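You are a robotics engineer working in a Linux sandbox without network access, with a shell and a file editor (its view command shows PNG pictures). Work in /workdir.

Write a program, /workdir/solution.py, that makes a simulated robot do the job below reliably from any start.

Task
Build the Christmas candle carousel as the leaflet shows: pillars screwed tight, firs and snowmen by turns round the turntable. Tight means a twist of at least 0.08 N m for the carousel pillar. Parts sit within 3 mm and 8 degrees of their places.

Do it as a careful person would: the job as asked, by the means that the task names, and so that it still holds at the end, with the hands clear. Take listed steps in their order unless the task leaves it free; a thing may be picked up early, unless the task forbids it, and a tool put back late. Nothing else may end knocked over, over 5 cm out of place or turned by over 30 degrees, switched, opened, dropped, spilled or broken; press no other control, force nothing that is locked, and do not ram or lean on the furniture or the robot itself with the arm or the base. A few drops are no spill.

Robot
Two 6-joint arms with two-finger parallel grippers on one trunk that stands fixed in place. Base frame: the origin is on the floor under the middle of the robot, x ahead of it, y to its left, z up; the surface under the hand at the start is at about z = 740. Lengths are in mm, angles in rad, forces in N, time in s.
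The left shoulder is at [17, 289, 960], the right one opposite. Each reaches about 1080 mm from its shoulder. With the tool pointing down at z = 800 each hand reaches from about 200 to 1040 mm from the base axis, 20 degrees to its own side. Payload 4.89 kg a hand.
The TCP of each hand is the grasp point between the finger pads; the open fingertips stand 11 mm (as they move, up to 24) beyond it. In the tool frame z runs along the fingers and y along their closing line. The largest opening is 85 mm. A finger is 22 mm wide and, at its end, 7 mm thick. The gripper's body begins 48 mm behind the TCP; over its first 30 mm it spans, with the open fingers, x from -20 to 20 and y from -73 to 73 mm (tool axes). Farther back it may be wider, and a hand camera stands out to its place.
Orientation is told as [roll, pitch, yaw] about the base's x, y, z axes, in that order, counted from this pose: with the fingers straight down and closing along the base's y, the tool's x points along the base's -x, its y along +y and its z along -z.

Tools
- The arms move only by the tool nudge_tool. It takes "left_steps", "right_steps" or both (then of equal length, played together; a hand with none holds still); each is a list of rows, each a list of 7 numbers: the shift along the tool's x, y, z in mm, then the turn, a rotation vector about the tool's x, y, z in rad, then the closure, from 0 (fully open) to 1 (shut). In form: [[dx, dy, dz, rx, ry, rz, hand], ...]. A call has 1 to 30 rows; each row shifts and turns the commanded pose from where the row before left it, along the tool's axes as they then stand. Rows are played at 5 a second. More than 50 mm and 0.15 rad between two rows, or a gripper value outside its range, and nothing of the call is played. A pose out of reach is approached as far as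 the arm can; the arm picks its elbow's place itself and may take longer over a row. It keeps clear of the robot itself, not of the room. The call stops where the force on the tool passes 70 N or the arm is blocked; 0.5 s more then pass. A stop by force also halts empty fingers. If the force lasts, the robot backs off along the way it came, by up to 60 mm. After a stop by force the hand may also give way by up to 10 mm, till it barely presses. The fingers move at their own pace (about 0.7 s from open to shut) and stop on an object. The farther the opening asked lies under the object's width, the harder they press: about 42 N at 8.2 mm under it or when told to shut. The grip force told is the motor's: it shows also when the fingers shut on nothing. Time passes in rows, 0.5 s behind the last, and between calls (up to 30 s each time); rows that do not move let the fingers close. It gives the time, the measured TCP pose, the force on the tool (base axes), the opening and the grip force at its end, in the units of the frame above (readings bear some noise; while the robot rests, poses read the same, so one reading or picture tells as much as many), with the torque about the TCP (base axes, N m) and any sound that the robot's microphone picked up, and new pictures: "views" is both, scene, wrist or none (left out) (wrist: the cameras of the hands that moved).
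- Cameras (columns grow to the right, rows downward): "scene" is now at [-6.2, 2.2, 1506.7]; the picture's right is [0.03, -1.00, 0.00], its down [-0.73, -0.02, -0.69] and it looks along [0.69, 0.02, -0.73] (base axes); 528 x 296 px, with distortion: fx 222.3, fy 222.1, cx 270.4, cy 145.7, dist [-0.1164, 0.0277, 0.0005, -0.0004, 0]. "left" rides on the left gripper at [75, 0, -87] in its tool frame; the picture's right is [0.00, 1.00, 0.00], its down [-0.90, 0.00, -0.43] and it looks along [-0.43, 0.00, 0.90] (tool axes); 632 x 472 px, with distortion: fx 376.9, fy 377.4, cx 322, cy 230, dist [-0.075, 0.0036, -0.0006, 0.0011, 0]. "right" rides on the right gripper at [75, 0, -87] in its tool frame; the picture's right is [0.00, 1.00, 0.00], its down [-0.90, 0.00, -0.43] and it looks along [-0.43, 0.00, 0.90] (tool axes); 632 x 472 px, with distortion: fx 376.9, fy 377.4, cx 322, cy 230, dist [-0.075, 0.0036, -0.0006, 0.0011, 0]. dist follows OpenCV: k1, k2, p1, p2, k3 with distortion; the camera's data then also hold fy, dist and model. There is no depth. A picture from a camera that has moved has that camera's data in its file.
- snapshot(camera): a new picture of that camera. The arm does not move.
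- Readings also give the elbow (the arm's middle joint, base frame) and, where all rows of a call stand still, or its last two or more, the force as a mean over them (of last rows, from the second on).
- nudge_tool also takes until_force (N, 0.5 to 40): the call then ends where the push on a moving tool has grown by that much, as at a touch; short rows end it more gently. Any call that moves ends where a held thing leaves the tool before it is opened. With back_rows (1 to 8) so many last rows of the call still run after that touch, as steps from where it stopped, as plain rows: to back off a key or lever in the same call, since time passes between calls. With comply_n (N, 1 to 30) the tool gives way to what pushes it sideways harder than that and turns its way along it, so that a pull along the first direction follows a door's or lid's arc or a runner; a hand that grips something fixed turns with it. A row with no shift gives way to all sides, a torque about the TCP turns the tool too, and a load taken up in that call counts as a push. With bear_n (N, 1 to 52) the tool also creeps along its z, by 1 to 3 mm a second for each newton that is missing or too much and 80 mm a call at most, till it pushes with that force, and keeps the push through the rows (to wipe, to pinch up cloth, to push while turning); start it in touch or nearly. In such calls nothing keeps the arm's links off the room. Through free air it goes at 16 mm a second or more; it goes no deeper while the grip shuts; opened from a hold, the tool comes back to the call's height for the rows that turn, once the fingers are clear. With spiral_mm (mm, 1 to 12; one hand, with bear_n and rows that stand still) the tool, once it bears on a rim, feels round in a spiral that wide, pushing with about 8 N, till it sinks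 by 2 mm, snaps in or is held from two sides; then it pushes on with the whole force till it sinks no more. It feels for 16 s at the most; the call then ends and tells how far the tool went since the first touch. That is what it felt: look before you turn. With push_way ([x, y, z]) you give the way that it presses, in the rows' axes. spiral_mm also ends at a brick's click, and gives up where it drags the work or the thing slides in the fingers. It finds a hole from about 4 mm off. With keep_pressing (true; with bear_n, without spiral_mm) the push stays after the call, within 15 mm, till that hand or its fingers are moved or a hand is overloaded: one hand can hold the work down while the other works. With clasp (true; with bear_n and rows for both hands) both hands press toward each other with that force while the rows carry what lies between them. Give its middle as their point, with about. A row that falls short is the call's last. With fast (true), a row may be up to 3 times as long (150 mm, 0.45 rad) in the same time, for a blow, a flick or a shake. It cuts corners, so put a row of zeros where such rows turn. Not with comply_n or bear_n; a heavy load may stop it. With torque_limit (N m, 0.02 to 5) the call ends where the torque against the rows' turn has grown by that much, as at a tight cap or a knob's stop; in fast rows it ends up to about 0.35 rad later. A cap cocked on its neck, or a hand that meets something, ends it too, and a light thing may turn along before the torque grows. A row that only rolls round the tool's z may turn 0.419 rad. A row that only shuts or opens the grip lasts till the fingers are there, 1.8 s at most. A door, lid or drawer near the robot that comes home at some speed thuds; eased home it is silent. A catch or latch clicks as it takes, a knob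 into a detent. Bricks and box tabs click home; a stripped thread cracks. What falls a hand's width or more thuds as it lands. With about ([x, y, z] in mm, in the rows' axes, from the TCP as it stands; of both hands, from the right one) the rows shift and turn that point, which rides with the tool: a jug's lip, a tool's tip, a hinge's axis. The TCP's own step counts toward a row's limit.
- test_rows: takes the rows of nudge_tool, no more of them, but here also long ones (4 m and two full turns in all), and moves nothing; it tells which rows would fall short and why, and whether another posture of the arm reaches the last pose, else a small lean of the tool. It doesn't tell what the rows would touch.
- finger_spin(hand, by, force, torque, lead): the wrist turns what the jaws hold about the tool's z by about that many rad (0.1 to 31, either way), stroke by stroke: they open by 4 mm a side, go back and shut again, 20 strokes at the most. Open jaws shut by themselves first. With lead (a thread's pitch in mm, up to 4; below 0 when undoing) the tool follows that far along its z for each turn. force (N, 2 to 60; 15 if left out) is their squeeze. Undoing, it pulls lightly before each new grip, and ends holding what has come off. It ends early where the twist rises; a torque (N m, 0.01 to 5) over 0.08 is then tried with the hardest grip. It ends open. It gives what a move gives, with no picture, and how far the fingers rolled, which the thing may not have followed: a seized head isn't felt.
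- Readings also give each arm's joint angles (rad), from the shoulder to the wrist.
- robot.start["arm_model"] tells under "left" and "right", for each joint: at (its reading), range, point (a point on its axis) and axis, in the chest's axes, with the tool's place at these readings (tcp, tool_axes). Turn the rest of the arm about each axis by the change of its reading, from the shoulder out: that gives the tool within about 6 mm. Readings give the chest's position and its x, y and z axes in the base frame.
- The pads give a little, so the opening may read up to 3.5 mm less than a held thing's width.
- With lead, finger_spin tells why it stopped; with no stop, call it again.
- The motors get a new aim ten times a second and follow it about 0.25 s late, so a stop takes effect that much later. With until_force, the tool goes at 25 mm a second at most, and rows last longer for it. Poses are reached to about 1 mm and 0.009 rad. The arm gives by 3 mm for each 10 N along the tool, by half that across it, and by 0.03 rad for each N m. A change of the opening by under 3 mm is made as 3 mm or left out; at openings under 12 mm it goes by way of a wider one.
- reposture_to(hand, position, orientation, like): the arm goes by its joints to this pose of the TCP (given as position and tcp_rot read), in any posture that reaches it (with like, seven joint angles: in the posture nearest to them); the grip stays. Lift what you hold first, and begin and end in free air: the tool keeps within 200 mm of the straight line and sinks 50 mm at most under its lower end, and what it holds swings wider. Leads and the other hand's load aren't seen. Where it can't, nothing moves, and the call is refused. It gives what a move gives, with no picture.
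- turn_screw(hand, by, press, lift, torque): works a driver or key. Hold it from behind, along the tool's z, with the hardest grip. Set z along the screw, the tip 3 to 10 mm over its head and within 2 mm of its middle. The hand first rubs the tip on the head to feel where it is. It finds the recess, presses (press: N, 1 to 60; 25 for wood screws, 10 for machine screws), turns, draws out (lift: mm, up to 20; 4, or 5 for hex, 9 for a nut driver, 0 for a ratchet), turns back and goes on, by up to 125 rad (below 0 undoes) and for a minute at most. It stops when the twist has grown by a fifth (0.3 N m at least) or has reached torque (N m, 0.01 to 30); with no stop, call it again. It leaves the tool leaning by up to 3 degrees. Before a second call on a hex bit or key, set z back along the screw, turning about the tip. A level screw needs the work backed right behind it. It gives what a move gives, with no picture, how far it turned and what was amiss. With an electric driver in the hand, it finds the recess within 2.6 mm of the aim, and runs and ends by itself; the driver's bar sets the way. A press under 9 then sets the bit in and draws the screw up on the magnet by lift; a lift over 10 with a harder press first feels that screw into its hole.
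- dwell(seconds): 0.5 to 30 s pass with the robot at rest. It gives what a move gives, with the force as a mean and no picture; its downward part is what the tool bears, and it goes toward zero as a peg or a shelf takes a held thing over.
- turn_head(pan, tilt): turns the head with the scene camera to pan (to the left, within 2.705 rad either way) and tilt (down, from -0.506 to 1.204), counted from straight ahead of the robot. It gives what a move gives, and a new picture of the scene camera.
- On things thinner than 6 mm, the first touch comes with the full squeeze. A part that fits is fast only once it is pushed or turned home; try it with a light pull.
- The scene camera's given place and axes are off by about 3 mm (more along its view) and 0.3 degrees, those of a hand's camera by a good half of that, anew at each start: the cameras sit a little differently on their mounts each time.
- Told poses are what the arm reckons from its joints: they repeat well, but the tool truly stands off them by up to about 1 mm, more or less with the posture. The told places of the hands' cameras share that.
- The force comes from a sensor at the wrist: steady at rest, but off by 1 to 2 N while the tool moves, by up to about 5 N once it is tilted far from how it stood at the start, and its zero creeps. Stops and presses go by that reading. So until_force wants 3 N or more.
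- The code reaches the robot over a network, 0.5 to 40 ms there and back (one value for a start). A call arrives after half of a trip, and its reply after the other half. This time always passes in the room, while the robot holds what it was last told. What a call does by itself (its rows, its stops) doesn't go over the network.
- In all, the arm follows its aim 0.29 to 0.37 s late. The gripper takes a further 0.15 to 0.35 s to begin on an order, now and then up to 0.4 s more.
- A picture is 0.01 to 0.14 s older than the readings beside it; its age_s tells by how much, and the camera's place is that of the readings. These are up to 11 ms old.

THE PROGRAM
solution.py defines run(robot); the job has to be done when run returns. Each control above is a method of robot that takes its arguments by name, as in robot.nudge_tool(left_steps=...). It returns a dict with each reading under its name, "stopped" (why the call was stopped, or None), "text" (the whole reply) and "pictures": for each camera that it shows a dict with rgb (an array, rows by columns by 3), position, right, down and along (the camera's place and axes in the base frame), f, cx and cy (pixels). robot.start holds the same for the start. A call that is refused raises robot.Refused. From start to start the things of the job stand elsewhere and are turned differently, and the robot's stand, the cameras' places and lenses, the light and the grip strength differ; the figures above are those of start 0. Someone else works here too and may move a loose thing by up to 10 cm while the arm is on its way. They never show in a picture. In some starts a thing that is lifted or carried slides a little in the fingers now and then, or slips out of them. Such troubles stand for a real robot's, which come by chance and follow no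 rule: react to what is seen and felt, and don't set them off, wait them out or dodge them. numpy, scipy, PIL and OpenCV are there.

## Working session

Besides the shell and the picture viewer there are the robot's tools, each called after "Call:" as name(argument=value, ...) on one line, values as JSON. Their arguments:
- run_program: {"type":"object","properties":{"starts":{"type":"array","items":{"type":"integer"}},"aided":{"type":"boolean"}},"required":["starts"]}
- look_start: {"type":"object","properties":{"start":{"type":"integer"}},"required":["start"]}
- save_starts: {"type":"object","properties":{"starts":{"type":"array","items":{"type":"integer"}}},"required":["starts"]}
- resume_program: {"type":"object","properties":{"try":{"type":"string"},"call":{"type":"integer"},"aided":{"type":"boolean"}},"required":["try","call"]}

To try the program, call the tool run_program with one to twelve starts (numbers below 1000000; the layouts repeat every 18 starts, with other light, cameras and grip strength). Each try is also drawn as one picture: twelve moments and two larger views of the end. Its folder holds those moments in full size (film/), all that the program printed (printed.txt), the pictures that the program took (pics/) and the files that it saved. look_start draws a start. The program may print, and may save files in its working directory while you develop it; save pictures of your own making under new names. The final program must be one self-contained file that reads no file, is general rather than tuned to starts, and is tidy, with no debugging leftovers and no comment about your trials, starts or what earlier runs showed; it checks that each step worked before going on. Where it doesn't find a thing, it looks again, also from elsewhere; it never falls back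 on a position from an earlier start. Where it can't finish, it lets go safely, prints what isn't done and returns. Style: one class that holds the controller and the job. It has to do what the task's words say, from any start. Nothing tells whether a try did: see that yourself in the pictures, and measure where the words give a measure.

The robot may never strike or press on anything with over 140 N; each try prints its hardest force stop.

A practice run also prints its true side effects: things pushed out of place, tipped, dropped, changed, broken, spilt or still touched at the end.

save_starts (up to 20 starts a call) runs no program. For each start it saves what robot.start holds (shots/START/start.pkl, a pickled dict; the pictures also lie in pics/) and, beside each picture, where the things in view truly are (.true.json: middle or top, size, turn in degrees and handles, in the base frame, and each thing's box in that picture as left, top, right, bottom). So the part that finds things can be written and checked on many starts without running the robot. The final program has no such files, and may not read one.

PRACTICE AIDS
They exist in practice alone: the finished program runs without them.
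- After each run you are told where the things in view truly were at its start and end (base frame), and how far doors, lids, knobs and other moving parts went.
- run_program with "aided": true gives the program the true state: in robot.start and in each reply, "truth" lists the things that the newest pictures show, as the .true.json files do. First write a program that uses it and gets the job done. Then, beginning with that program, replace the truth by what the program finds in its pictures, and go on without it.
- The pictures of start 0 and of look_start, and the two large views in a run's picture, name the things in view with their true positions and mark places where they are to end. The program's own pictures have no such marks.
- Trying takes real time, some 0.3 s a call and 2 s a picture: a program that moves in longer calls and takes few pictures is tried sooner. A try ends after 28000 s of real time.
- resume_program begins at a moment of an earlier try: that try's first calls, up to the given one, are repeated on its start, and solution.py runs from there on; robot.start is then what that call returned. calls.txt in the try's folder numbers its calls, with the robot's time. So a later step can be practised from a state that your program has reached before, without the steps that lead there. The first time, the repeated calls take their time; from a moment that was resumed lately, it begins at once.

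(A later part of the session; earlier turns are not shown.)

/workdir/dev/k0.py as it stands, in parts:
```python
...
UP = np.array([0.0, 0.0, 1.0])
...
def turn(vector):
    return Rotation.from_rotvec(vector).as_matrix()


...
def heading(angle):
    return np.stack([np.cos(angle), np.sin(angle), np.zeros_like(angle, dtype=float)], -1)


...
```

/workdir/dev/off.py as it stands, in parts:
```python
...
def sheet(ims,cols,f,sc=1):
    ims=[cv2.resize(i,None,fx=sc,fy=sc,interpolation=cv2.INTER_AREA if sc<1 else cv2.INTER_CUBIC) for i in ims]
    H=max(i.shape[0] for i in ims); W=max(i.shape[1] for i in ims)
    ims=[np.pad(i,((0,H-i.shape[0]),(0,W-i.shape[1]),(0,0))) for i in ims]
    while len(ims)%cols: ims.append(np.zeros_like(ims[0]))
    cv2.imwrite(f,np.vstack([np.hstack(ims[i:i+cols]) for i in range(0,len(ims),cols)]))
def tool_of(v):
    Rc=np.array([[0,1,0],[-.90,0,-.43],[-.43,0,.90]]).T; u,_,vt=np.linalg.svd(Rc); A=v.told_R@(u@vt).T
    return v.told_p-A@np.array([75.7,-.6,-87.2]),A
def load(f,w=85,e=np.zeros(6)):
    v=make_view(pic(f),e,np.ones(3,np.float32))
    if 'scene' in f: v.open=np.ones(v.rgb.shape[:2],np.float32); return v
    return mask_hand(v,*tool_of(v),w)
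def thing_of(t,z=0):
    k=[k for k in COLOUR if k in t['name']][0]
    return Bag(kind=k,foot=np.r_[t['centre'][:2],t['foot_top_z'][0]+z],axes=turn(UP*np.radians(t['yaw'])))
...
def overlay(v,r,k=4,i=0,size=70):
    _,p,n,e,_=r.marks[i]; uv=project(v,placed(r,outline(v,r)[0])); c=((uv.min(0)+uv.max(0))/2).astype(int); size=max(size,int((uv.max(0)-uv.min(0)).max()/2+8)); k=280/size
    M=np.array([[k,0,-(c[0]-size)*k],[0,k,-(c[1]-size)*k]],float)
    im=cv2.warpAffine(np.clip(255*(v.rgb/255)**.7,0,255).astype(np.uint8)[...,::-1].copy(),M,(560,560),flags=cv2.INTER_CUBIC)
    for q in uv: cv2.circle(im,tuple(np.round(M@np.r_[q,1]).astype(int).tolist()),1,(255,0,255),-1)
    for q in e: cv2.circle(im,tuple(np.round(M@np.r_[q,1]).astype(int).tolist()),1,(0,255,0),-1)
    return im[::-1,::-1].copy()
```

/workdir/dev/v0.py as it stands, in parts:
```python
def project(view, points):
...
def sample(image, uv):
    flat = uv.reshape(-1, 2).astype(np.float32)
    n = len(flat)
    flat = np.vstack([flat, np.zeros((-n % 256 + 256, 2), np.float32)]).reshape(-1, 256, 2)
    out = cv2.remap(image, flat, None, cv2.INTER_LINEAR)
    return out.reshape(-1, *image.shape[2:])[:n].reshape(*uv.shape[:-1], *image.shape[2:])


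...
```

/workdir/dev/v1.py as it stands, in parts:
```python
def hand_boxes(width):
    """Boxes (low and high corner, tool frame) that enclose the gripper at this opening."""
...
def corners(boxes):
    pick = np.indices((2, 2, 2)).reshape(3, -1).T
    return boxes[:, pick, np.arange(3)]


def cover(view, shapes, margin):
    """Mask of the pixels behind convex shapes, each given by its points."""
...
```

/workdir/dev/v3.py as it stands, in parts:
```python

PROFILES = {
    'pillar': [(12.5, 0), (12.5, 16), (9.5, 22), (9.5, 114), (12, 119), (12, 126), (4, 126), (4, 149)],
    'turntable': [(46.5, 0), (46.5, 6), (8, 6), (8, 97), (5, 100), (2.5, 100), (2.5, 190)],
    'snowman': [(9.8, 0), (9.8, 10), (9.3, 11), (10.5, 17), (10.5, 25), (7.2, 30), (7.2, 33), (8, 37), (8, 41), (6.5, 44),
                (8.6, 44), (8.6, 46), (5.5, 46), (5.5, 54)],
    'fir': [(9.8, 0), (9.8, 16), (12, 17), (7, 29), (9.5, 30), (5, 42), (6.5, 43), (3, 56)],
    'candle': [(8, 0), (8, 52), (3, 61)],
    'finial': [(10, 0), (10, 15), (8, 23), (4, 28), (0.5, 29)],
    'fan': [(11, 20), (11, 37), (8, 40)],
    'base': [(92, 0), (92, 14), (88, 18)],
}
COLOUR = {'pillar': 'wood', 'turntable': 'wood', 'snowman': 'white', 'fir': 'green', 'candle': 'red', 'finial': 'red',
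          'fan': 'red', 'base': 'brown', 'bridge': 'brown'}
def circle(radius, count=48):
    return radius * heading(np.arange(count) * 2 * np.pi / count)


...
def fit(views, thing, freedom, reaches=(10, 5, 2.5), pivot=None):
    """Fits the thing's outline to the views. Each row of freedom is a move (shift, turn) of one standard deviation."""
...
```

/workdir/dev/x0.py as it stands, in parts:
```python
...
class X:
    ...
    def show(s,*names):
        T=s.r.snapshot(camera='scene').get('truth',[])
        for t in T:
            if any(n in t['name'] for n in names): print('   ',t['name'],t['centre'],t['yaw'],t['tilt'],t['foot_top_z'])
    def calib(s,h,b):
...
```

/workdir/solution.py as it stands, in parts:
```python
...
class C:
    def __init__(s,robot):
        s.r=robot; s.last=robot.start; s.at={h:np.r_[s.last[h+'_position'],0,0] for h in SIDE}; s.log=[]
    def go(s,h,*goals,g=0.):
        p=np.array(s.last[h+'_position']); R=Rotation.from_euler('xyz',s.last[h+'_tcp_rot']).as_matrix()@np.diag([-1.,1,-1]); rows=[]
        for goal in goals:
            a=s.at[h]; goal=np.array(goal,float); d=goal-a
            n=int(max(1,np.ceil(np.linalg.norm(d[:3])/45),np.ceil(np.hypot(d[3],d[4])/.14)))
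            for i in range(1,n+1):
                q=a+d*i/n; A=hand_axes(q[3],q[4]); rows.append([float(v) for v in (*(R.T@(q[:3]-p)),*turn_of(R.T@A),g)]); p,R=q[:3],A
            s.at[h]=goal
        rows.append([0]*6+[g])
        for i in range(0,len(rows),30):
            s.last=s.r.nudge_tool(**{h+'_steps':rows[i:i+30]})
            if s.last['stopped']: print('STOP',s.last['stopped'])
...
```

View /workdir/dev/m0.png

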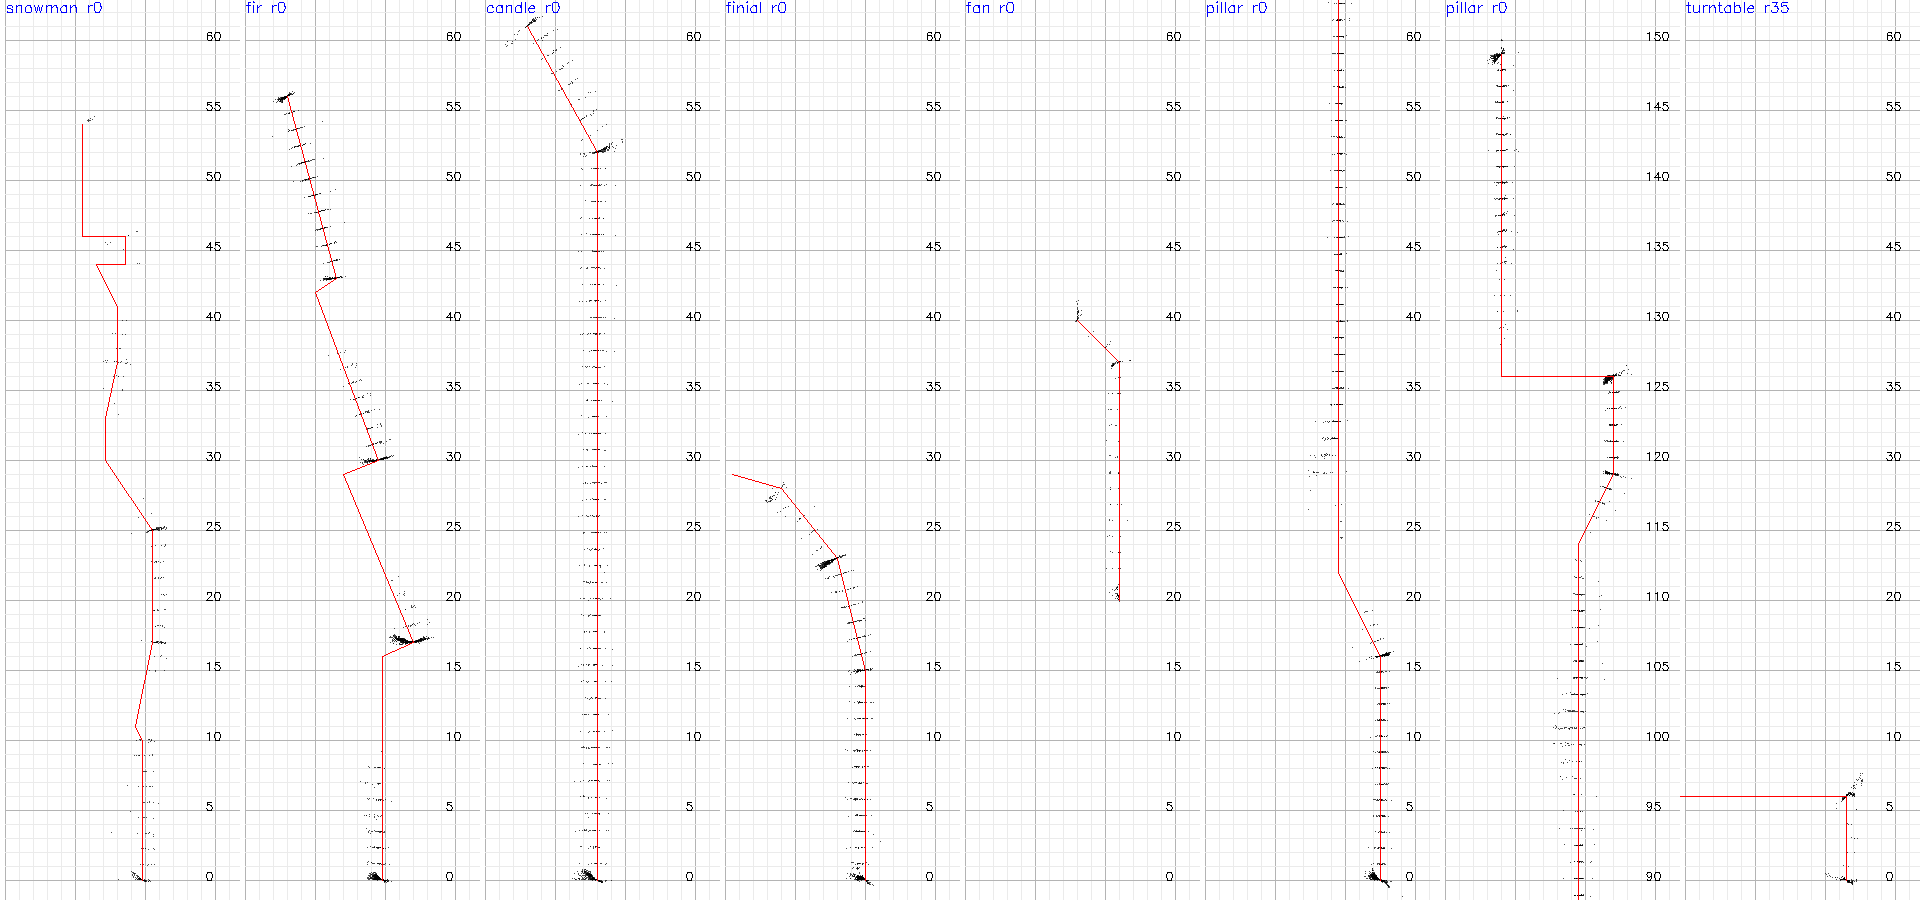

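```bash
cd /workdir && python3 - <<'E'
import re
s=open('dev/v3.py').read()
a=s.index('PROFILES = {'); b=s.index('COLOUR =')
s=s[:a]+'''PROFILES = {
    'base': [(91.5, 0), (92, 14), (88, 18)],
    'pillar': [(12.4, 0), (12.5, 16), (9.5, 22), (9.5, 114), (12, 119), (11.9, 126), (4, 126), (4, 148), (3, 149)],
    'turntable': [(46.6, 0), (46.8, 6), (8.2, 6), (8.2, 97), (5, 100), (2.3, 100), (2.3, 189.7)],
    'snowman': [(9.9, 0), (10, 10), (9.3, 11), (11, 17), (11, 25), (7.2, 30), (7.2, 33), (8.2, 37), (8.2, 41), (6.5, 44),
                (8.6, 44), (8.6, 46), (5.5, 46), (5.5, 54)],
    'fir': [(9.7, 0), (9.7, 16), (11.8, 17), (7.3, 29), (9.4, 30), (5, 42), (6.5, 43), (2.8, 56)],
    'candle': [(7.9, 0), (8, 53), (3, 61.5)],
    'finial': [(9.9, 0), (9.9, 15), (9, 19.5), (7.2, 23), (3.2, 27.5), (0.5, 28.7)],
    'fan': [(10.8, 20), (10.8, 37), (8, 40)],
}
'''+s[b:]
open('dev/v3.py','w').write(s)
E
cat > /tmp/t.py <<'E'
import time,pickle
exec(''.join(open('/workdir/dev/%s.py'%n).read() for n in 'k0 v0 v1 v2 v3 off'.split()))
np.set_printoptions(precision=2,suppress=True,linewidth=150)
eL=np.array([-.0557,-1.2238,-4.158,-.0008,-.0009,.0037]); eR=np.array([-.5035,-.8049,.8757,-.0001,.001,-.0031])
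ims=[]
for f,w,k,h,reach in (('005_start0/pics/024_left',23.8,'pillar',126,0),('005_start0/pics/035_left',23.8,'pillar',126,0),('009_start0/pics/285_right',4.7,'turntable',172,5),('009_start0/pics/313_right',23.8,'fir',23,18),('009_start0/pics/347_right',21.6,'snowman',23,18),('010_start0/pics/382_right',15.5,'candle',40,10),('010_start0/pics/412_right',24,'bridge',6,19),('010_start0/pics/441_right',19.4,'finial',10,18),('010_start0/pics/474_left',21.6,'fan',30,18)):
    v=load('/workdir/runs/'+f,w,eL if 'left' in f else eR); p,A=tool_of(v)
    hid=cover(v,p+corners(hand_boxes(w)[:8])@A.T,0)
    g=p+A[:,2]*reach; yaw=np.arctan2(-A[0,1],A[1,1]); x=heading(yaw); y=A[:,1]
    t=Bag(kind=k,foot=g-h*UP+(30*x if k=='bridge' else 0),axes=turn(UP*yaw)); Z=np.zeros(3)
    for name,F in (('xz',[np.r_[3*x,Z],np.r_[.5*y,Z],np.r_[3*UP,Z],np.r_[Z,.05*y],np.r_[Z,.005*x]]),('x',[np.r_[3*x,Z],np.r_[.5*y,Z],np.r_[Z,.005*y],np.r_[Z,.005*x]])):
        r=fit([v],t,F,pivot=g); d=r.foot-t.foot
        print(f[-9:],k,name,np.array([d@x,d@y,d[2]]),'pitch',round(r.axes[:,2]@x,3),'roll',round(r.axes[:,2]@y,3),round(r.support,2),len(r.res),r.res.mean().round(2),r.res.std().round(2))
        if name=='xz': ims.append(overlay(v,r,size=40))
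sheet(ims,3,'/workdir/dev/m0.png',1)
E
python3 /tmp/t.py
```

```text
/024_left pillar xz [-0.64 -0.59  0.1 ] pitch -0.004 roll -0.005 0.72 153 -0.05 0.51
/024_left pillar x [-0.67 -0.6   0.  ] pitch -0.002 roll -0.005 0.72 151 -0.05 0.51
/035_left pillar xz [-0.68  0.04 -0.04] pitch -0.0 roll -0.003 0.77 159 0.06 0.4
/035_left pillar x [-0.69  0.04  0.  ] pitch -0.001 roll -0.003 0.78 162 0.07 0.42
285_right turntable xz [-0.73 -1.71  0.44] pitch -0.003 roll 0.002 0.9 244 0.01 0.27
285_right turntable x [-0.59 -1.68  0.01] pitch -0.002 roll 0.002 0.9 243 -0.07 0.29
313_right fir xz [-0.93 -0.15 -0.4 ] pitch -0.016 roll 0.003 0.48 100 -0.23 0.8
313_right fir x [-1.6  -0.15 -0.  ] pitch -0.001 roll 0.003 0.41 98 0.14 0.91
347_right snowman xz [-1.46 -0.17  1.15] pitch -0.002 roll -0.002 0.32 48 -0.04 0.19
347_right snowman x [ 0.04 -0.17  0.  ] pitch 0.0 roll -0.002 0.32 46 -0.16 0.3
382_right candle xz [-0.01 -0.05 -0.12] pitch 0.003 roll 0.003 0.66 41 0.01 0.4
382_right candle x [-0.05 -0.07 -0.  ] pitch 0.001 roll 0.003 0.67 42 -0.05 0.48
412_right bridge xz [-1.41 -0.29 -1.13] pitch -0.002 roll 0.001 0.52 97 -0.02 0.24
412_right bridge x [-1.63 -0.27  0.14] pitch -0.005 roll 0.001 0.57 99 0.32 0.37
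441_right finial xz [-0.03 -0.19  0.26] pitch -0.03 roll 0.002 0.7 42 -0.12 0.61
441_right finial x [-0.03 -0.16 -0.  ] pitch -0.0 roll 0.002 0.63 41 0.15 0.7
/474_left fan xz [-0.33 -0.38 -0.22] pitch 0.001 roll 0.002 0.33 19 -0.01 0.19
/474_left fan x [-0.48 -0.38 -0.  ] pitch 0.0 roll 0.002 0.33 19 -0.01 0.19
```

View /workdir/dev/m0.png

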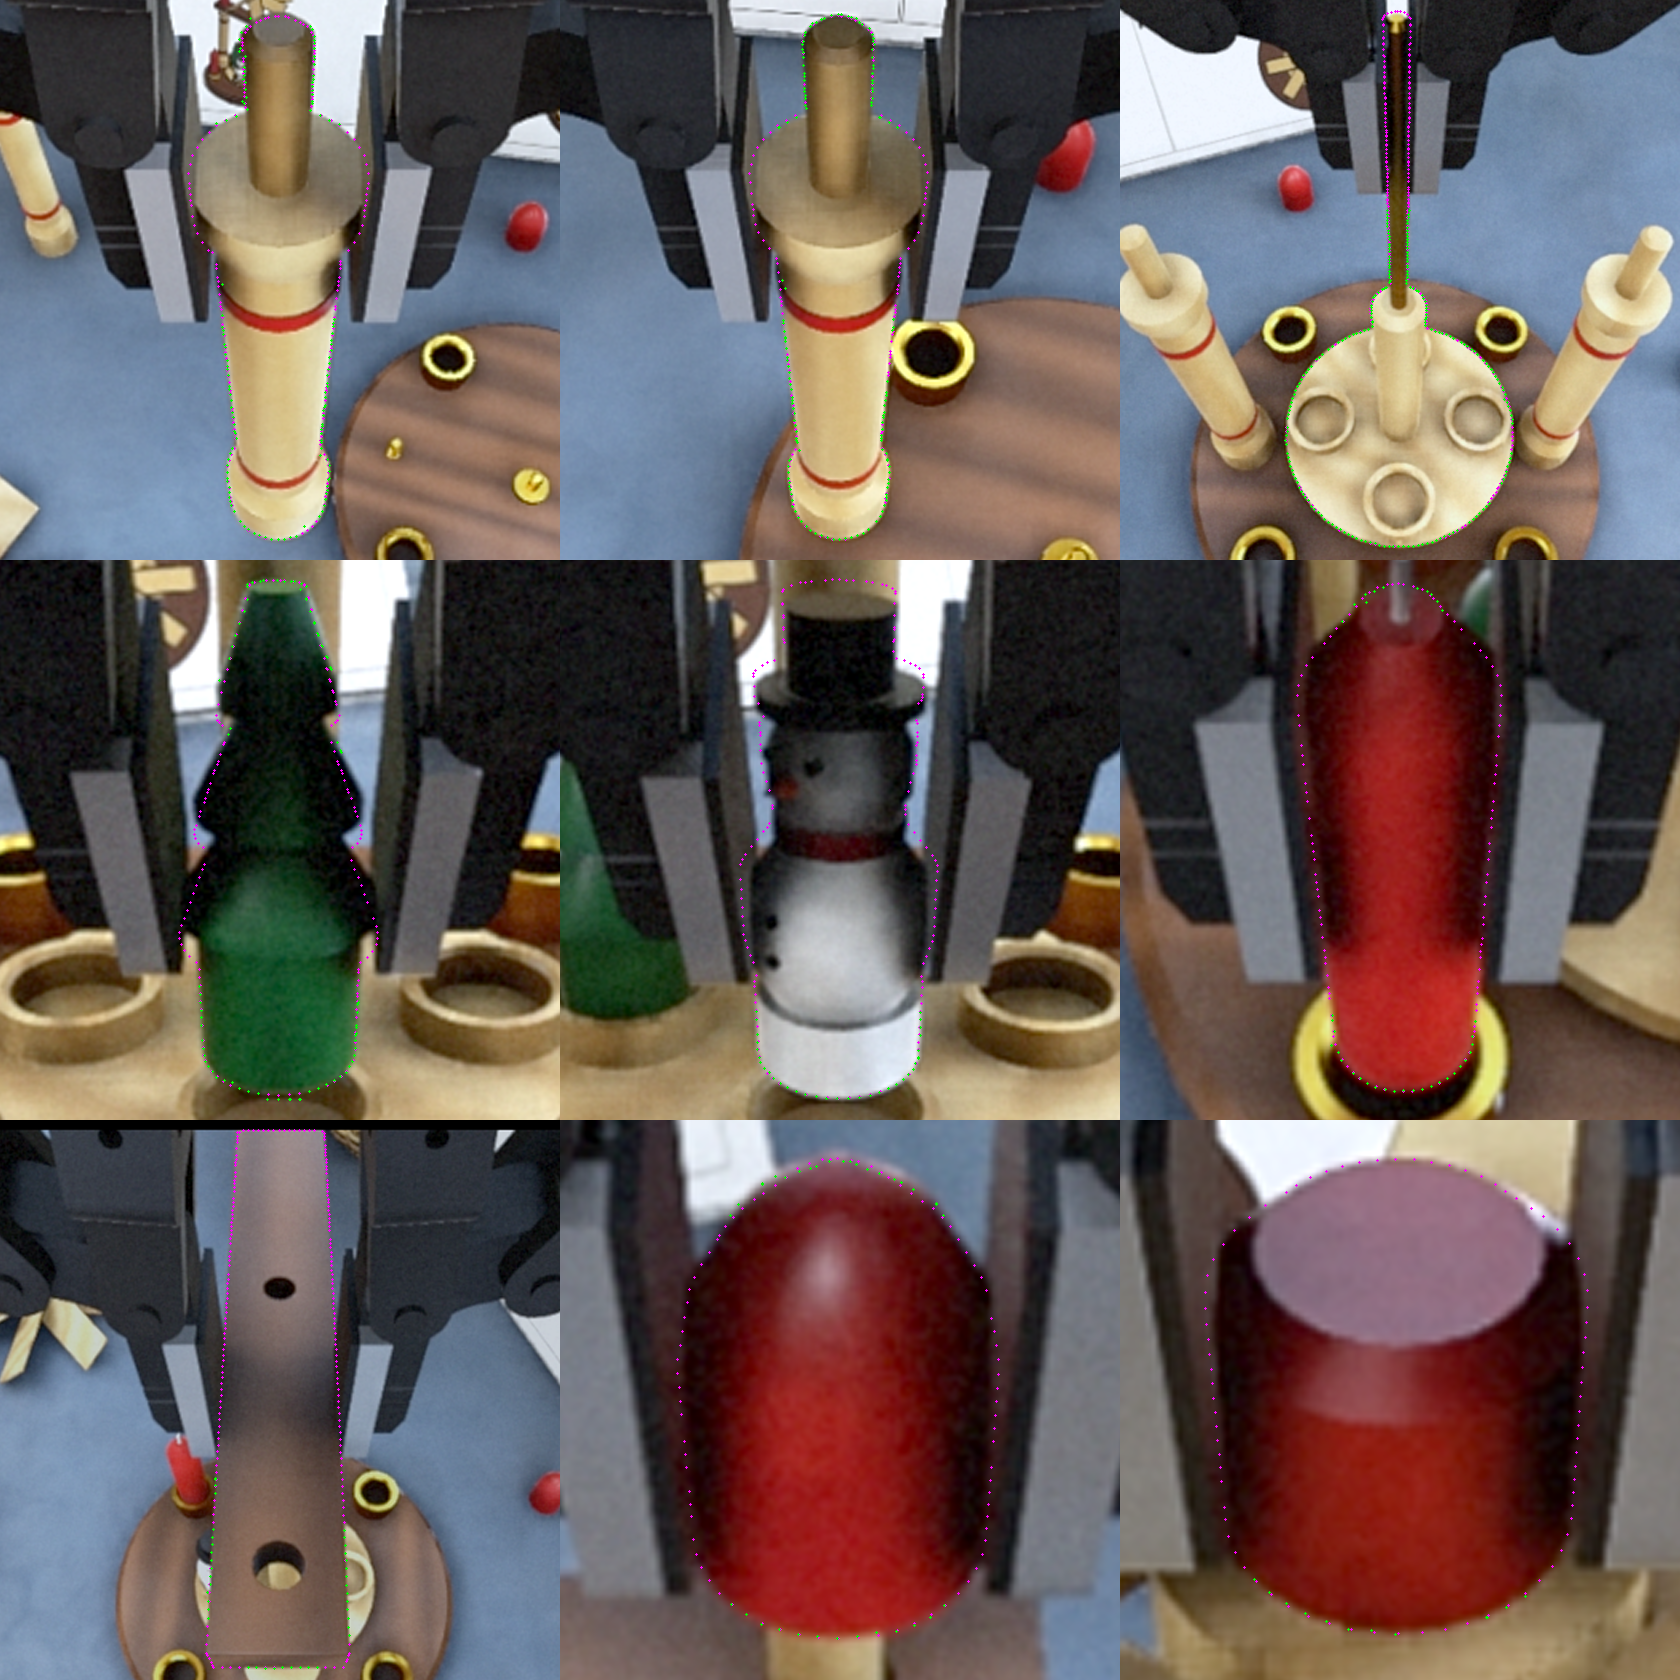

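```bash
cd /workdir && cat > /tmp/t.py <<'E'
import time,pickle
exec(''.join(open('/workdir/dev/%s.py'%n).read() for n in 'k0 v0 v1 v2 v3 off'.split()))
np.set_printoptions(precision=2,suppress=True,linewidth=150)
eR=np.array([-.5035,-.8049,.8757,-.0001,.001,-.0031])
cal=pickle.load(open('/tmp/cal.pkl','rb'))
def ridge(v,foot,yaws,R=32,H=13,r=12,d=1.9):
    c=foot+H*UP+R*heading(yaws[:,None]+np.arange(4)*np.pi/2); g=np.log(v.rgb.mean(-1)+10).astype(np.float32)
    a,b,o=[sample(g,project(v,c[:,:,None]+circle(q,36))) for q in (r-d,r,r+d)]
    return (np.clip(b-a,-.15,.15)+np.clip(b-o,-.15,.15)).mean((1,2))
data=[]
for (s,h),(bb,e) in cal.items():
    d=f'/workdir/runs/011_start{s}/'; J=json.load(open(d+'log.json')); fs=[f for f in sorted(glob.glob(d+'pics/*.png')) if '000_' not in f]
    t=thing_of([t for t in J['truth'] if 'turnt' in t['name']][0],bb[2]-740)
    for f,l in zip(fs,J['log']):
        if l[0]!=h: continue
        v=load(f,85,e)
        if np.linalg.norm(v.p-t.foot)<430 and sample(v.open,project(v,t.foot+circle(50))).min()>.5: data.append((s,v,fit([v],t,XY)))
T=[thing_of(t) for t in json.load(open('/workdir/shots/0/pics/000_scene.true.json'))['things'] if 'turnt' in t['name']][0]
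for f in sorted(glob.glob('/workdir/runs/00[24]_start0/pics/*right.png'))+['/workdir/runs/009_start0/pics/276_right.png']:
    v=load(f,85 if '276' not in f else 25,eR)
    if np.linalg.norm(v.p-T.foot)<400 and sample(v.open,project(v,T.foot+circle(50))).min()>.5: data.append((0,v,fit([v],T,XY)))
Y=np.arange(-.78,.78,.005); ys=[]
for s,v,t in data:
    y0=np.arctan2(t.axes[1,0],t.axes[0,0]); sc=ridge(v,t.foot,y0+Y); k=sc.argmax(); ys.append(y0+Y[k]); print(s,round(np.linalg.norm(v.p-t.foot)),round(Y[k],3),sc[k].round(3),sc[abs(Y-Y[k])>.15].max().round(3),end=' | ')
f=lambda x:-np.mean([ridge(v,t.foot,np.array([y]),*x)[0] for (s,v,t),y in zip(data,ys)])
print(optimize.minimize(f,[32,13,12],method='Nelder-Mead',options=dict(initial_simplex=np.array([32,13,12])+np.r_[np.zeros((1,3)),np.eye(3)*.7],xatol=.03)).x)
print(open('/workdir/runs/009_start0/pics/276_right.json').read())
E
python3 /tmp/t.py
```

```text
18 401 -0.115 0.069 0.04 | 18 420 -0.005 0.154 0.02 | 19 387 0.535 0.018 0.014 | 19 398 0.025 0.152 0.019 | 20 426 0.11 0.044 0.036 | 20 428 -0.75 0.022 0.017 | 20 401 -0.01 0.257 0.041 | 21 401 0.01 0.239 0.038 | 22 418 -0.005 0.252 0.034 | 23 405 0.09 0.057 0.047 | 26 400 -0.695 0.019 0.01 | 26 375 -0.005 0.209 0.027 | 35 373 0.03 0.034 0.023 | 35 423 0.76 0.031 0.014 | 35 380 -0.505 0.027 0.02 | 0 321 -0.02 0.148 0.032 | 0 239 0.0 0.202 0.031 | 0 292 -0.035 0.122 0.026 | 0 354 0.0 0.263 0.046 | 0 340 -0.045 0.086 0.03 | 0 320 0.0 0.217 0.04 | [32.1  11.99 12.2 ]
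{"position": [739.9, -231.5, 1047.6], "right": [0.5165, 0.8563, -0.0003], "down": [0.6859, -0.4135, 0.5988], "along": [0.5126, -0.3095, -0.8009], "f": 376.9, "cx": 322.0, "cy": 230.0, "fy": 377.4, "dist": [-0.075, 0.0036, -0.0006, 0.0011, 0], "model": "radial", "age_s": 0.048}
```

```bash
cd /workdir && cat >> /tmp/t.py <<'E'
ims=[]
for i in (0,2,4,5,10,12,19,16):
    s,v,t=data[i]; y0=np.arctan2(t.axes[1,0],t.axes[0,0]); print(t.support,t.res.mean(),t.res.std())
    g=np.arange(-56,56,.25); P=t.foot+12*UP+np.stack(np.meshgrid(g,g)+[np.zeros((len(g),)*2)] if isinstance(np.meshgrid(g,g),list) else list(np.meshgrid(g,g))+[np.zeros((len(g),)*2)],-1)
    im=np.clip(sample(v.rgb,project(v,P)),0,255).astype(np.uint8)[...,::-1].copy()
    for k in range(4):
        for q in 32*heading(y0+k*np.pi/2)+circle(12.2,24): cv2.circle(im,(int((q[0]+56)*4),int((q[1]+56)*4)),1,(255,0,0),-1)
    ims.append(im)
sheet(ims,4,'/workdir/dev/m0.png')
E
python3 /tmp/t.py | tail -8
```

```text
0.5895953757225434 0.2742007800637983 1.1508874553483406
0.7205882352941176 0.23496302312770884 0.9602504858707497
0.7822222222222223 0.27460569878562807 0.8525456447741198
0.81640625 0.4386533246418302 0.7483691872686801
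0.7747035573122529 0.21198222333471173 0.8684895408545691
0.7272727272727273 0.122779799793703 0.9767237680385755
0.8984615384615384 -0.06567015371102758 0.5302095136594253
0.8959390862944162 0.11211133286909397 0.42652234730003485
```

View /workdir/dev/m0.png

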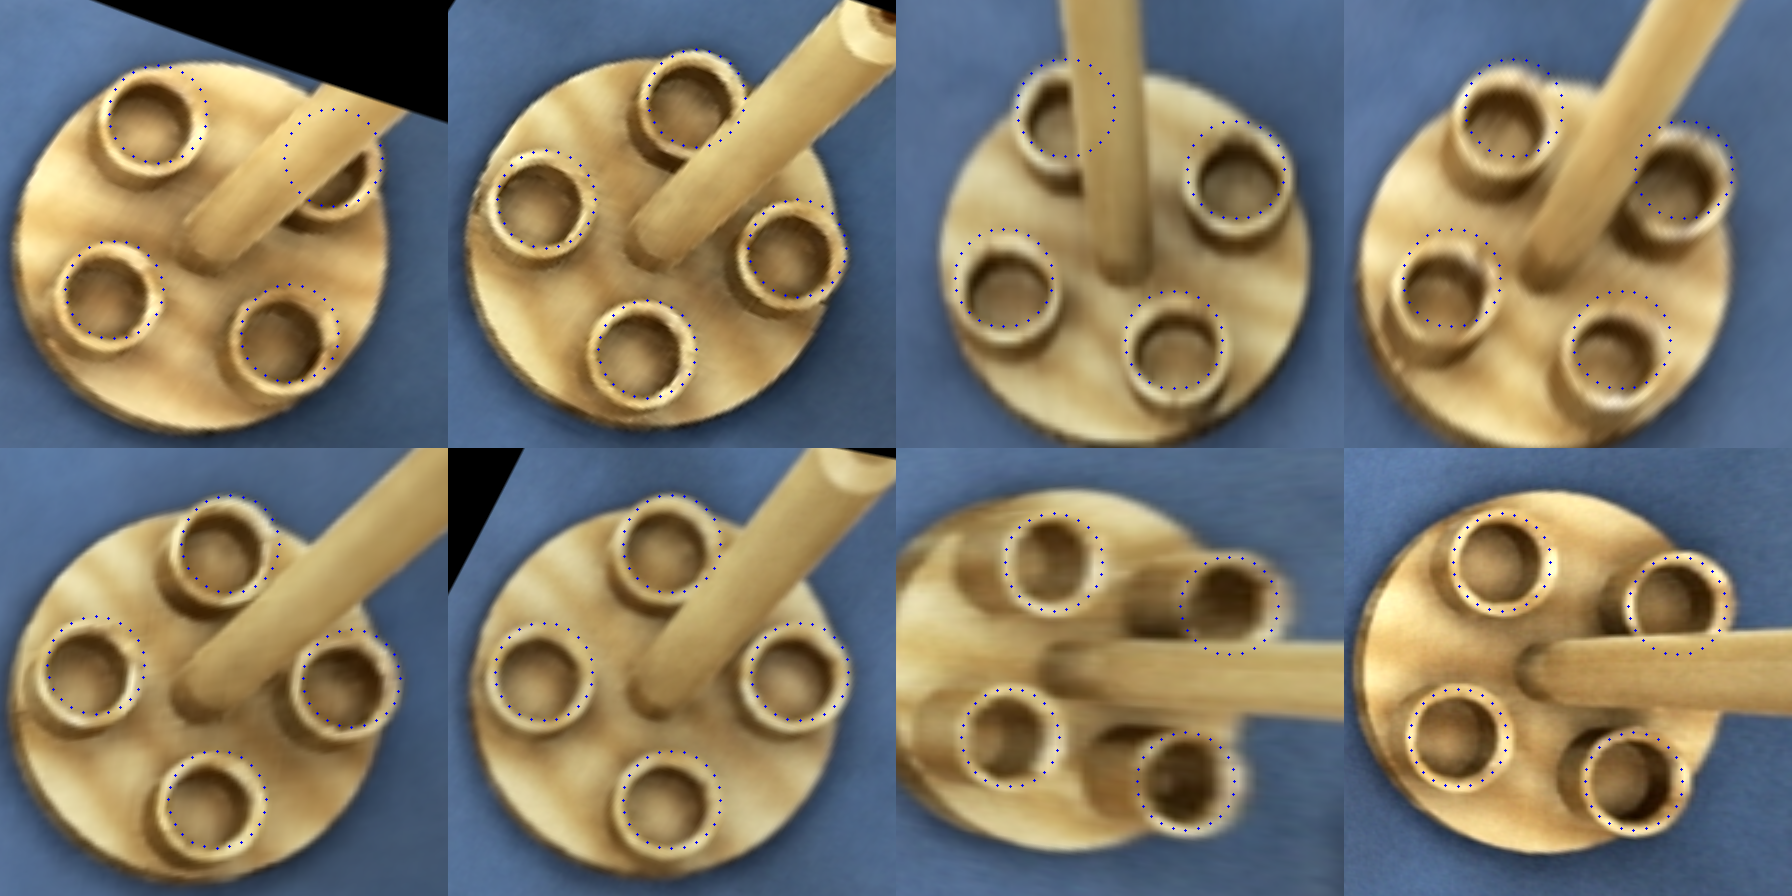

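```bash
cd /workdir && cat > dev/a_head.py <<'E'
"""Builds the Christmas candle carousel in the order of its leaflet.

Lengths are in mm and angles in rad, in the robot's base frame. A hand's pose is (x, y, z, yaw, tilt): its fingers
always close along a level line, and it leans by tilt so that it points along the heading yaw.
"""
from itertools import product
from types import SimpleNamespace as Bag

import cv2
import numpy as np
from scipy import ndimage, optimize, spatial
from scipy.spatial.transform import Rotation

UP = np.array([0.0, 0.0, 1.0])
SIDE = {'left': 1, 'right': -1}
TABLE = 740.0
CELL = 2.5
WIDEST = 85.3
CAMERA = np.array([75.0, 0.0, -87.0])
CLEAR_SIGHT = np.array([-0.284, 0.0, 0.959])
LONGEST_SPAN = 810.0
STUD, CUP, SOCKET = 66.0, 72.0, 32.0
THREAD = 8 * np.pi
TIGHT = 0.12

# profile: (radius, height) from foot to top. looks: rings (colour, height, inner and outer radius) that mark the part.
# grip: the height at which it is held, which then lies reach beyond the TCP; width: the opening there.
# entry: the height over the table at which its foot meets what takes it; seat: where the foot comes to rest.
PARTS = {
    'base': Bag(count=1, colour='brown', profile=[(91.5, 0), (92, 14), (88, 18)],
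                looks=[('brown', 18, 50, 58), ('brown', 18, 84, 88), ('table', 0, 98, 106)]),
    'fan': Bag(count=1, colour='red', profile=[(10.8, 20), (10.8, 37), (8, 40)],
               looks=[('red', 30, 0, 6), ('red', 38, 0, 5), ('wood', 10, 22, 28), ('table', 0, 84, 90)],
               grip=30, reach=17, width=21.6, tilts=(0.2, 0, 0.35, 0.5), entry=211, seat=191),
    'turntable': Bag(count=1, colour='wood',
                     profile=[(46.6, 0), (46.8, 6), (8.2, 6), (8.2, 97), (5, 100), (2.3, 100), (2.3, 189.7)],
                     looks=[('wood', 6, 38, 43), ('wood', 6, 14, 24), ('wood', 50, 0, 4), ('wood', 90, 0, 4),
                            ('table', 0, 50, 56)],
                     grip=172, reach=5, width=4.7, tilts=(0, 0.15, 0.3, 0.45, 0.6), entry=30, seat=21),
    'bridge': Bag(count=1, colour='brown', looks=[('brown', 11, 0, 9)],
                  grip=7, reach=18, width=24.1, tilts=(0, 0.15, 0.3, 0.45, -0.2, -0.4), entry=211, seat=143.5),
    'pillar': Bag(count=2, colour='wood',
                  profile=[(12.4, 0), (12.5, 16), (9.5, 22), (9.5, 114), (12, 119), (11.9, 126), (4, 126), (4, 148), (3, 149)],
                  looks=[('wood', 10, 0, 9), ('wood', 50, 0, 6), ('wood', 85, 0, 6), ('wood', 120, 0, 7), ('table', 0, 17, 23)],
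                  grip=122.5, reach=5, width=23.8, tilts=(0, 0.15, 0.3, 0.45, 0.6), entry=30, seat=22),
    'candle': Bag(count=4, colour='red', profile=[(7.9, 0), (8, 53), (3, 61.5)],
                  looks=[('red', 20, 0, 5), ('red', 32, 0, 5), ('red', 50, 0, 5)],
                  grip=42, reach=12, width=15.6, tilts=(0.1, 0, 0.2, 0.3, 0.4, 0.5, 0.6, -0.2), entry=31, seat=18),
    'fir': Bag(count=2, colour='green',
               profile=[(9.7, 0), (9.7, 16), (11.8, 17), (7.3, 29), (9.4, 30), (5, 42), (6.5, 43), (2.8, 56)],
               looks=[('green', 8, 0, 6), ('green', 20, 0, 7), ('green', 45, 0, 3), ('table', 0, 15, 20)],
               grip=23, reach=18, width=23.8, tilts=(0.4, 0.5, 0.3, 0.6, 0.2), entry=33, seat=26),
    'snowman': Bag(count=2, colour='white',
                   profile=[(9.9, 0), (10, 10), (9.3, 11), (11, 17), (11, 25), (7.2, 30), (7.2, 33), (8.2, 37), (8.2, 41),
                            (6.5, 44), (8.6, 44), (8.6, 46), (5.5, 46), (5.5, 54)],
                   looks=[('white', 8, 0, 7), ('white', 18, 0, 7), ('table', 0, 14, 19)],
                   grip=23, reach=18, width=21.6, tilts=(0.4, 0.5, 0.3, 0.6, 0.2), entry=33, seat=26),
    'finial': Bag(count=2, colour='red', profile=[(9.9, 0), (9.9, 15), (9, 19.5), (7.2, 23), (3.2, 27.5), (0.5, 28.7)],
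                  looks=[('red', 6, 0, 7), ('red', 20, 0, 5), ('table', 0, 14, 19)],
                  grip=14, reach=18, width=19.4, tilts=(0.2, 0, 0.35, 0.5, 0.6), entry=167, seat=155),
}


class Setback(Exception):
    """A step did not work out."""


# ---- Geometry

def unit(v):
    return v / (np.linalg.norm(v, axis=-1, keepdims=True) + 1e-12)


def dot(a, b):
    return (a * b).sum(-1)


def length(v):
    return np.sqrt(dot(v, v))


def turn(vector):
    return Rotation.from_rotvec(vector).as_matrix()


def turn_of(matrix):
    return Rotation.from_matrix(matrix).as_rotvec()


def heading(angle):
    return np.stack([np.cos(angle), np.sin(angle), np.zeros_like(angle, dtype=float)], -1)


def yaw_of(part):
    return np.arctan2(part.axes[1, 0], part.axes[0, 0])


def wrap(angle, period=2 * np.pi):
    return (angle + period / 2) % period - period / 2


def circle(radius, count):
    return radius * heading(np.arange(count) * 2 * np.pi / count)


def placed(part, points):
    return part.foot + points @ part.axes.T


def shifted(part, change, pivot):
    """A copy of the part, shifted by change[:3] and turned by change[3:] about the pivot."""
    spin = turn(change[3:])
    return Bag(kind=part.kind, foot=pivot + spin @ (part.foot - pivot) + change[:3], axes=spin @ part.axes)


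def surface_rings(kind):
    """The part's surface as a stack of rings of points, in its own frame."""
    if kind == 'bridge':
        half = np.vstack([np.linspace([-82, -12, 0], [82, -12, 0], 111), np.linspace([82, -12, 0], [82, 12, 0], 17)])
        return np.array([np.vstack([half, -half]) + h * UP for h in np.linspace(0, 12, 9)])
    profile = np.array(PARTS[kind].profile, float)
    steps = [np.linspace(a, b, int(abs(b[1] - a[1]) / 1.2) + 1, endpoint=False) for a, b in zip(profile, profile[1:])]
    count = 48 if profile[:, 0].max() < 20 else 160
    return np.array([circle(r, count) + h * UP for r, h in np.vstack([*steps, profile[-1:]])])


def filling_balls(kind):
    """Balls (x, y, z, radius) that fill the part, in its own frame."""
    if kind == 'bridge':
        return np.array([[x, y, 6, 7.5] for x in np.linspace(-76, 76, 20) for y in (-6, 6)])
    discs = {'base': [(83, 9, 9), (60, 9, 9), (35, 9, 9), (10, 9, 9)], 'turntable': [(41, 6, 6), (22, 6, 6)],
             'fan': [(68, 11, 10), (48, 11, 10), (28, 11, 10)]}.get(kind, [])
    balls = [[*(p + h * UP), size] for radius, h, size in discs for p in circle(radius, int(radius * 0.5))]
    if kind == 'base':
        return np.array(balls + [[*(p + 20 * UP), 12] for p in circle(CUP, 8)[1::2]])
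    radius, height = np.array([(r, h) for r, h in PARTS[kind].profile if r < 20]).T
    for h in np.arange(height[0] + 7, height[-1] - 1, 4.0):
        balls.append([0, 0, h, min(np.interp(h + np.array([-2, 0, 2]), height, radius).max(), height[-1] + 2 - h)])
    return np.array(balls)


RINGS = {kind: surface_rings(kind) for kind in PARTS}
BALLS = {kind: filling_balls(kind) for kind in PARTS}


def balls_of(part):
    return np.c_[placed(part, BALLS[part.kind][:, :3]), BALLS[part.kind][:, 3]]


# ---- The robot's shape and reach

def hand_axes(yaw, tilt):
    ahead, c, s = heading(yaw), np.cos(tilt)[..., None], np.sin(tilt)[..., None]
    return np.stack([-c * ahead - s * UP, heading(yaw + np.pi / 2), s * ahead - c * UP], -1)


def hand_poses(point, in_tool, yaws, tilts):
    """The poses that put a point of the tool frame at a point of the room."""
    yaws, tilts = np.broadcast_arrays(np.atleast_1d(yaws).astype(float), tilts)
    return np.c_[point - hand_axes(yaws, tilts) @ in_tool, yaws, tilts]


def hand_boxes(opening):
    """Boxes (low and high corner, tool frame) round one finger's four links and round the gripper's body."""
    y = opening / 2
    tip = np.sqrt(57.2 ** 2 - (y - 5.2) ** 2) - 33.2
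    wide = 64 + 0.26 * y
    return np.array([[[-11, y, tip - 6], [11, y + 8, tip]],
                     [[-11.5, y, tip - 34], [11.5, y + 13.5, tip - 6]],
                     [[-14, y, tip - 56], [14, y + 31, tip - 32]],
                     [[-18, y * 0.6, -52], [18, y * 0.65 + 48, max(tip - 54, -50)]],
                     [[-20, -wide, -100], [20, wide, -49]],
                     [[-53, -17, -120], [-20, 17, -83]],
                     [[64, -16, -118], [99, 16, -83]],
                     [[20, -16, -128], [70, 16, -98]]])


def corners(boxes):
    return boxes[:, np.indices((2, 2, 2)).reshape(3, -1).T, np.arange(3)]


def arm_shape(hand, poses):
    """Where the arm's joints are at these poses, and whether it reaches them."""
    axes = hand_axes(poses[:, 3], poses[:, 4])
    along = axes[:, :, 2]
    shoulder = np.array([60.0, 420.0 * SIDE[hand], 960.0])
    wrist = poses[:, :3] - 242 * along
    x, y, _ = (wrist - shoulder).T
    azimuth = np.arctan2(y, x) + SIDE[hand] * np.arcsin(134 / np.maximum(np.hypot(x, y), 135))
    ahead, across = heading(azimuth), heading(azimuth + np.pi / 2)
    link = unit(np.cross(along, across))
    knuckle = wrist - 100 * link
    out, rise = dot(knuckle - shoulder, ahead), knuckle[:, 2] - shoulder[2]
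    span = np.hypot(out, rise)
    lift = np.arctan2(rise, out) + np.arccos(np.clip((span ** 2 + 425 ** 2 - 392 ** 2) / (2 * 425 * span), -1, 1))
    elbow = shoulder + 425 * (np.cos(lift)[:, None] * ahead + np.sin(lift)[:, None] * UP)
    forearm = shoulder + out[:, None] * ahead + rise[:, None] * UP
    roll = np.arctan2(dot(axes[:, :, 1], link), -dot(axes[:, :, 0], link))
    tubes = [(wrist + 127 * along, wrist - 20 * along, 41), (wrist, knuckle, 44), (knuckle, forearm, 50), (forearm, elbow, 52)]
    return Bag(axes=axes, azimuth=azimuth, span=span, out=out, rise=rise, tubes=tubes,
               reaches=(span < LONGEST_SPAN) & (span > 250) & (abs(roll) < 2.95) & (abs(dot(along, across)) < 0.85))


def unwound(hand, poses):
    """The same poses, with their yaw counted the way the wrist can get there."""
    poses = np.array(poses, float, ndmin=2)
    azimuth = arm_shape(hand, poses).azimuth
    poses[:, 3] = azimuth + wrap(poses[:, 3] - azimuth)
    return poses


def within_reach(hand, poses):
    """The poses, drawn toward the shoulder where they lie too far out."""
    poses = np.array(poses, float, ndmin=2)
    for _ in range(2):
        arm = arm_shape(hand, poses)
        excess = arm.out - np.sqrt(np.maximum((LONGEST_SPAN - 1) ** 2 - arm.rise ** 2, 0))
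        poses[:, :3] -= np.maximum(excess, 0)[:, None] * heading(arm.azimuth)
    return poses


def raised(poses, height):
    return poses + np.multiply.outer(height, [0, 0, 1, 0, 0])


def clearance(hand, poses, opening, balls, load=None):
    """How far the arm, the hand and its load (balls in the tool frame) stay from the table and the balls; -99 out of reach."""
    arm, boxes = arm_shape(hand, poses), hand_boxes(opening)
    gaps = poses[:, 2] + (arm.axes[:, 2] @ corners(boxes).reshape(-1, 3).T).min(1) - TABLE
    gaps = np.where(arm.reaches, np.where(gaps < 1, gaps, 4 * gaps), -99)
    for first in range(0, len(poses), 64):
        index = first + np.flatnonzero(arm.reaches[first:first + 64])
        if not len(index):
            continue
        for start, end, radius in arm.tubes:
            start, end = start[index, None], end[index, None]
            ends = np.vstack([start, end])[:, 0]
            near = balls[np.all((balls[:, :3] > ends.min(0) - 110) & (balls[:, :3] < ends.max(0) + 110), axis=1)]
            share = np.clip(dot(near[:, :3] - start, end - start) / dot(end - start, end - start), 0, 1)
            apart = length(near[:, :3] - start - share[..., None] * (end - start)) - near[:, 3] - radius
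            gaps[index] = np.minimum(gaps[index], apart.min(1, initial=60))
        tcp = poses[index, :3]
        near = balls[np.all((balls[:, :2] > tcp[:, :2].min(0) - 190) & (balls[:, :2] < tcp[:, :2].max(0) + 190), axis=1)]
        local = (near[:, :3] - tcp[:, None]) @ arm.axes[index]
        if load is not None and len(near):
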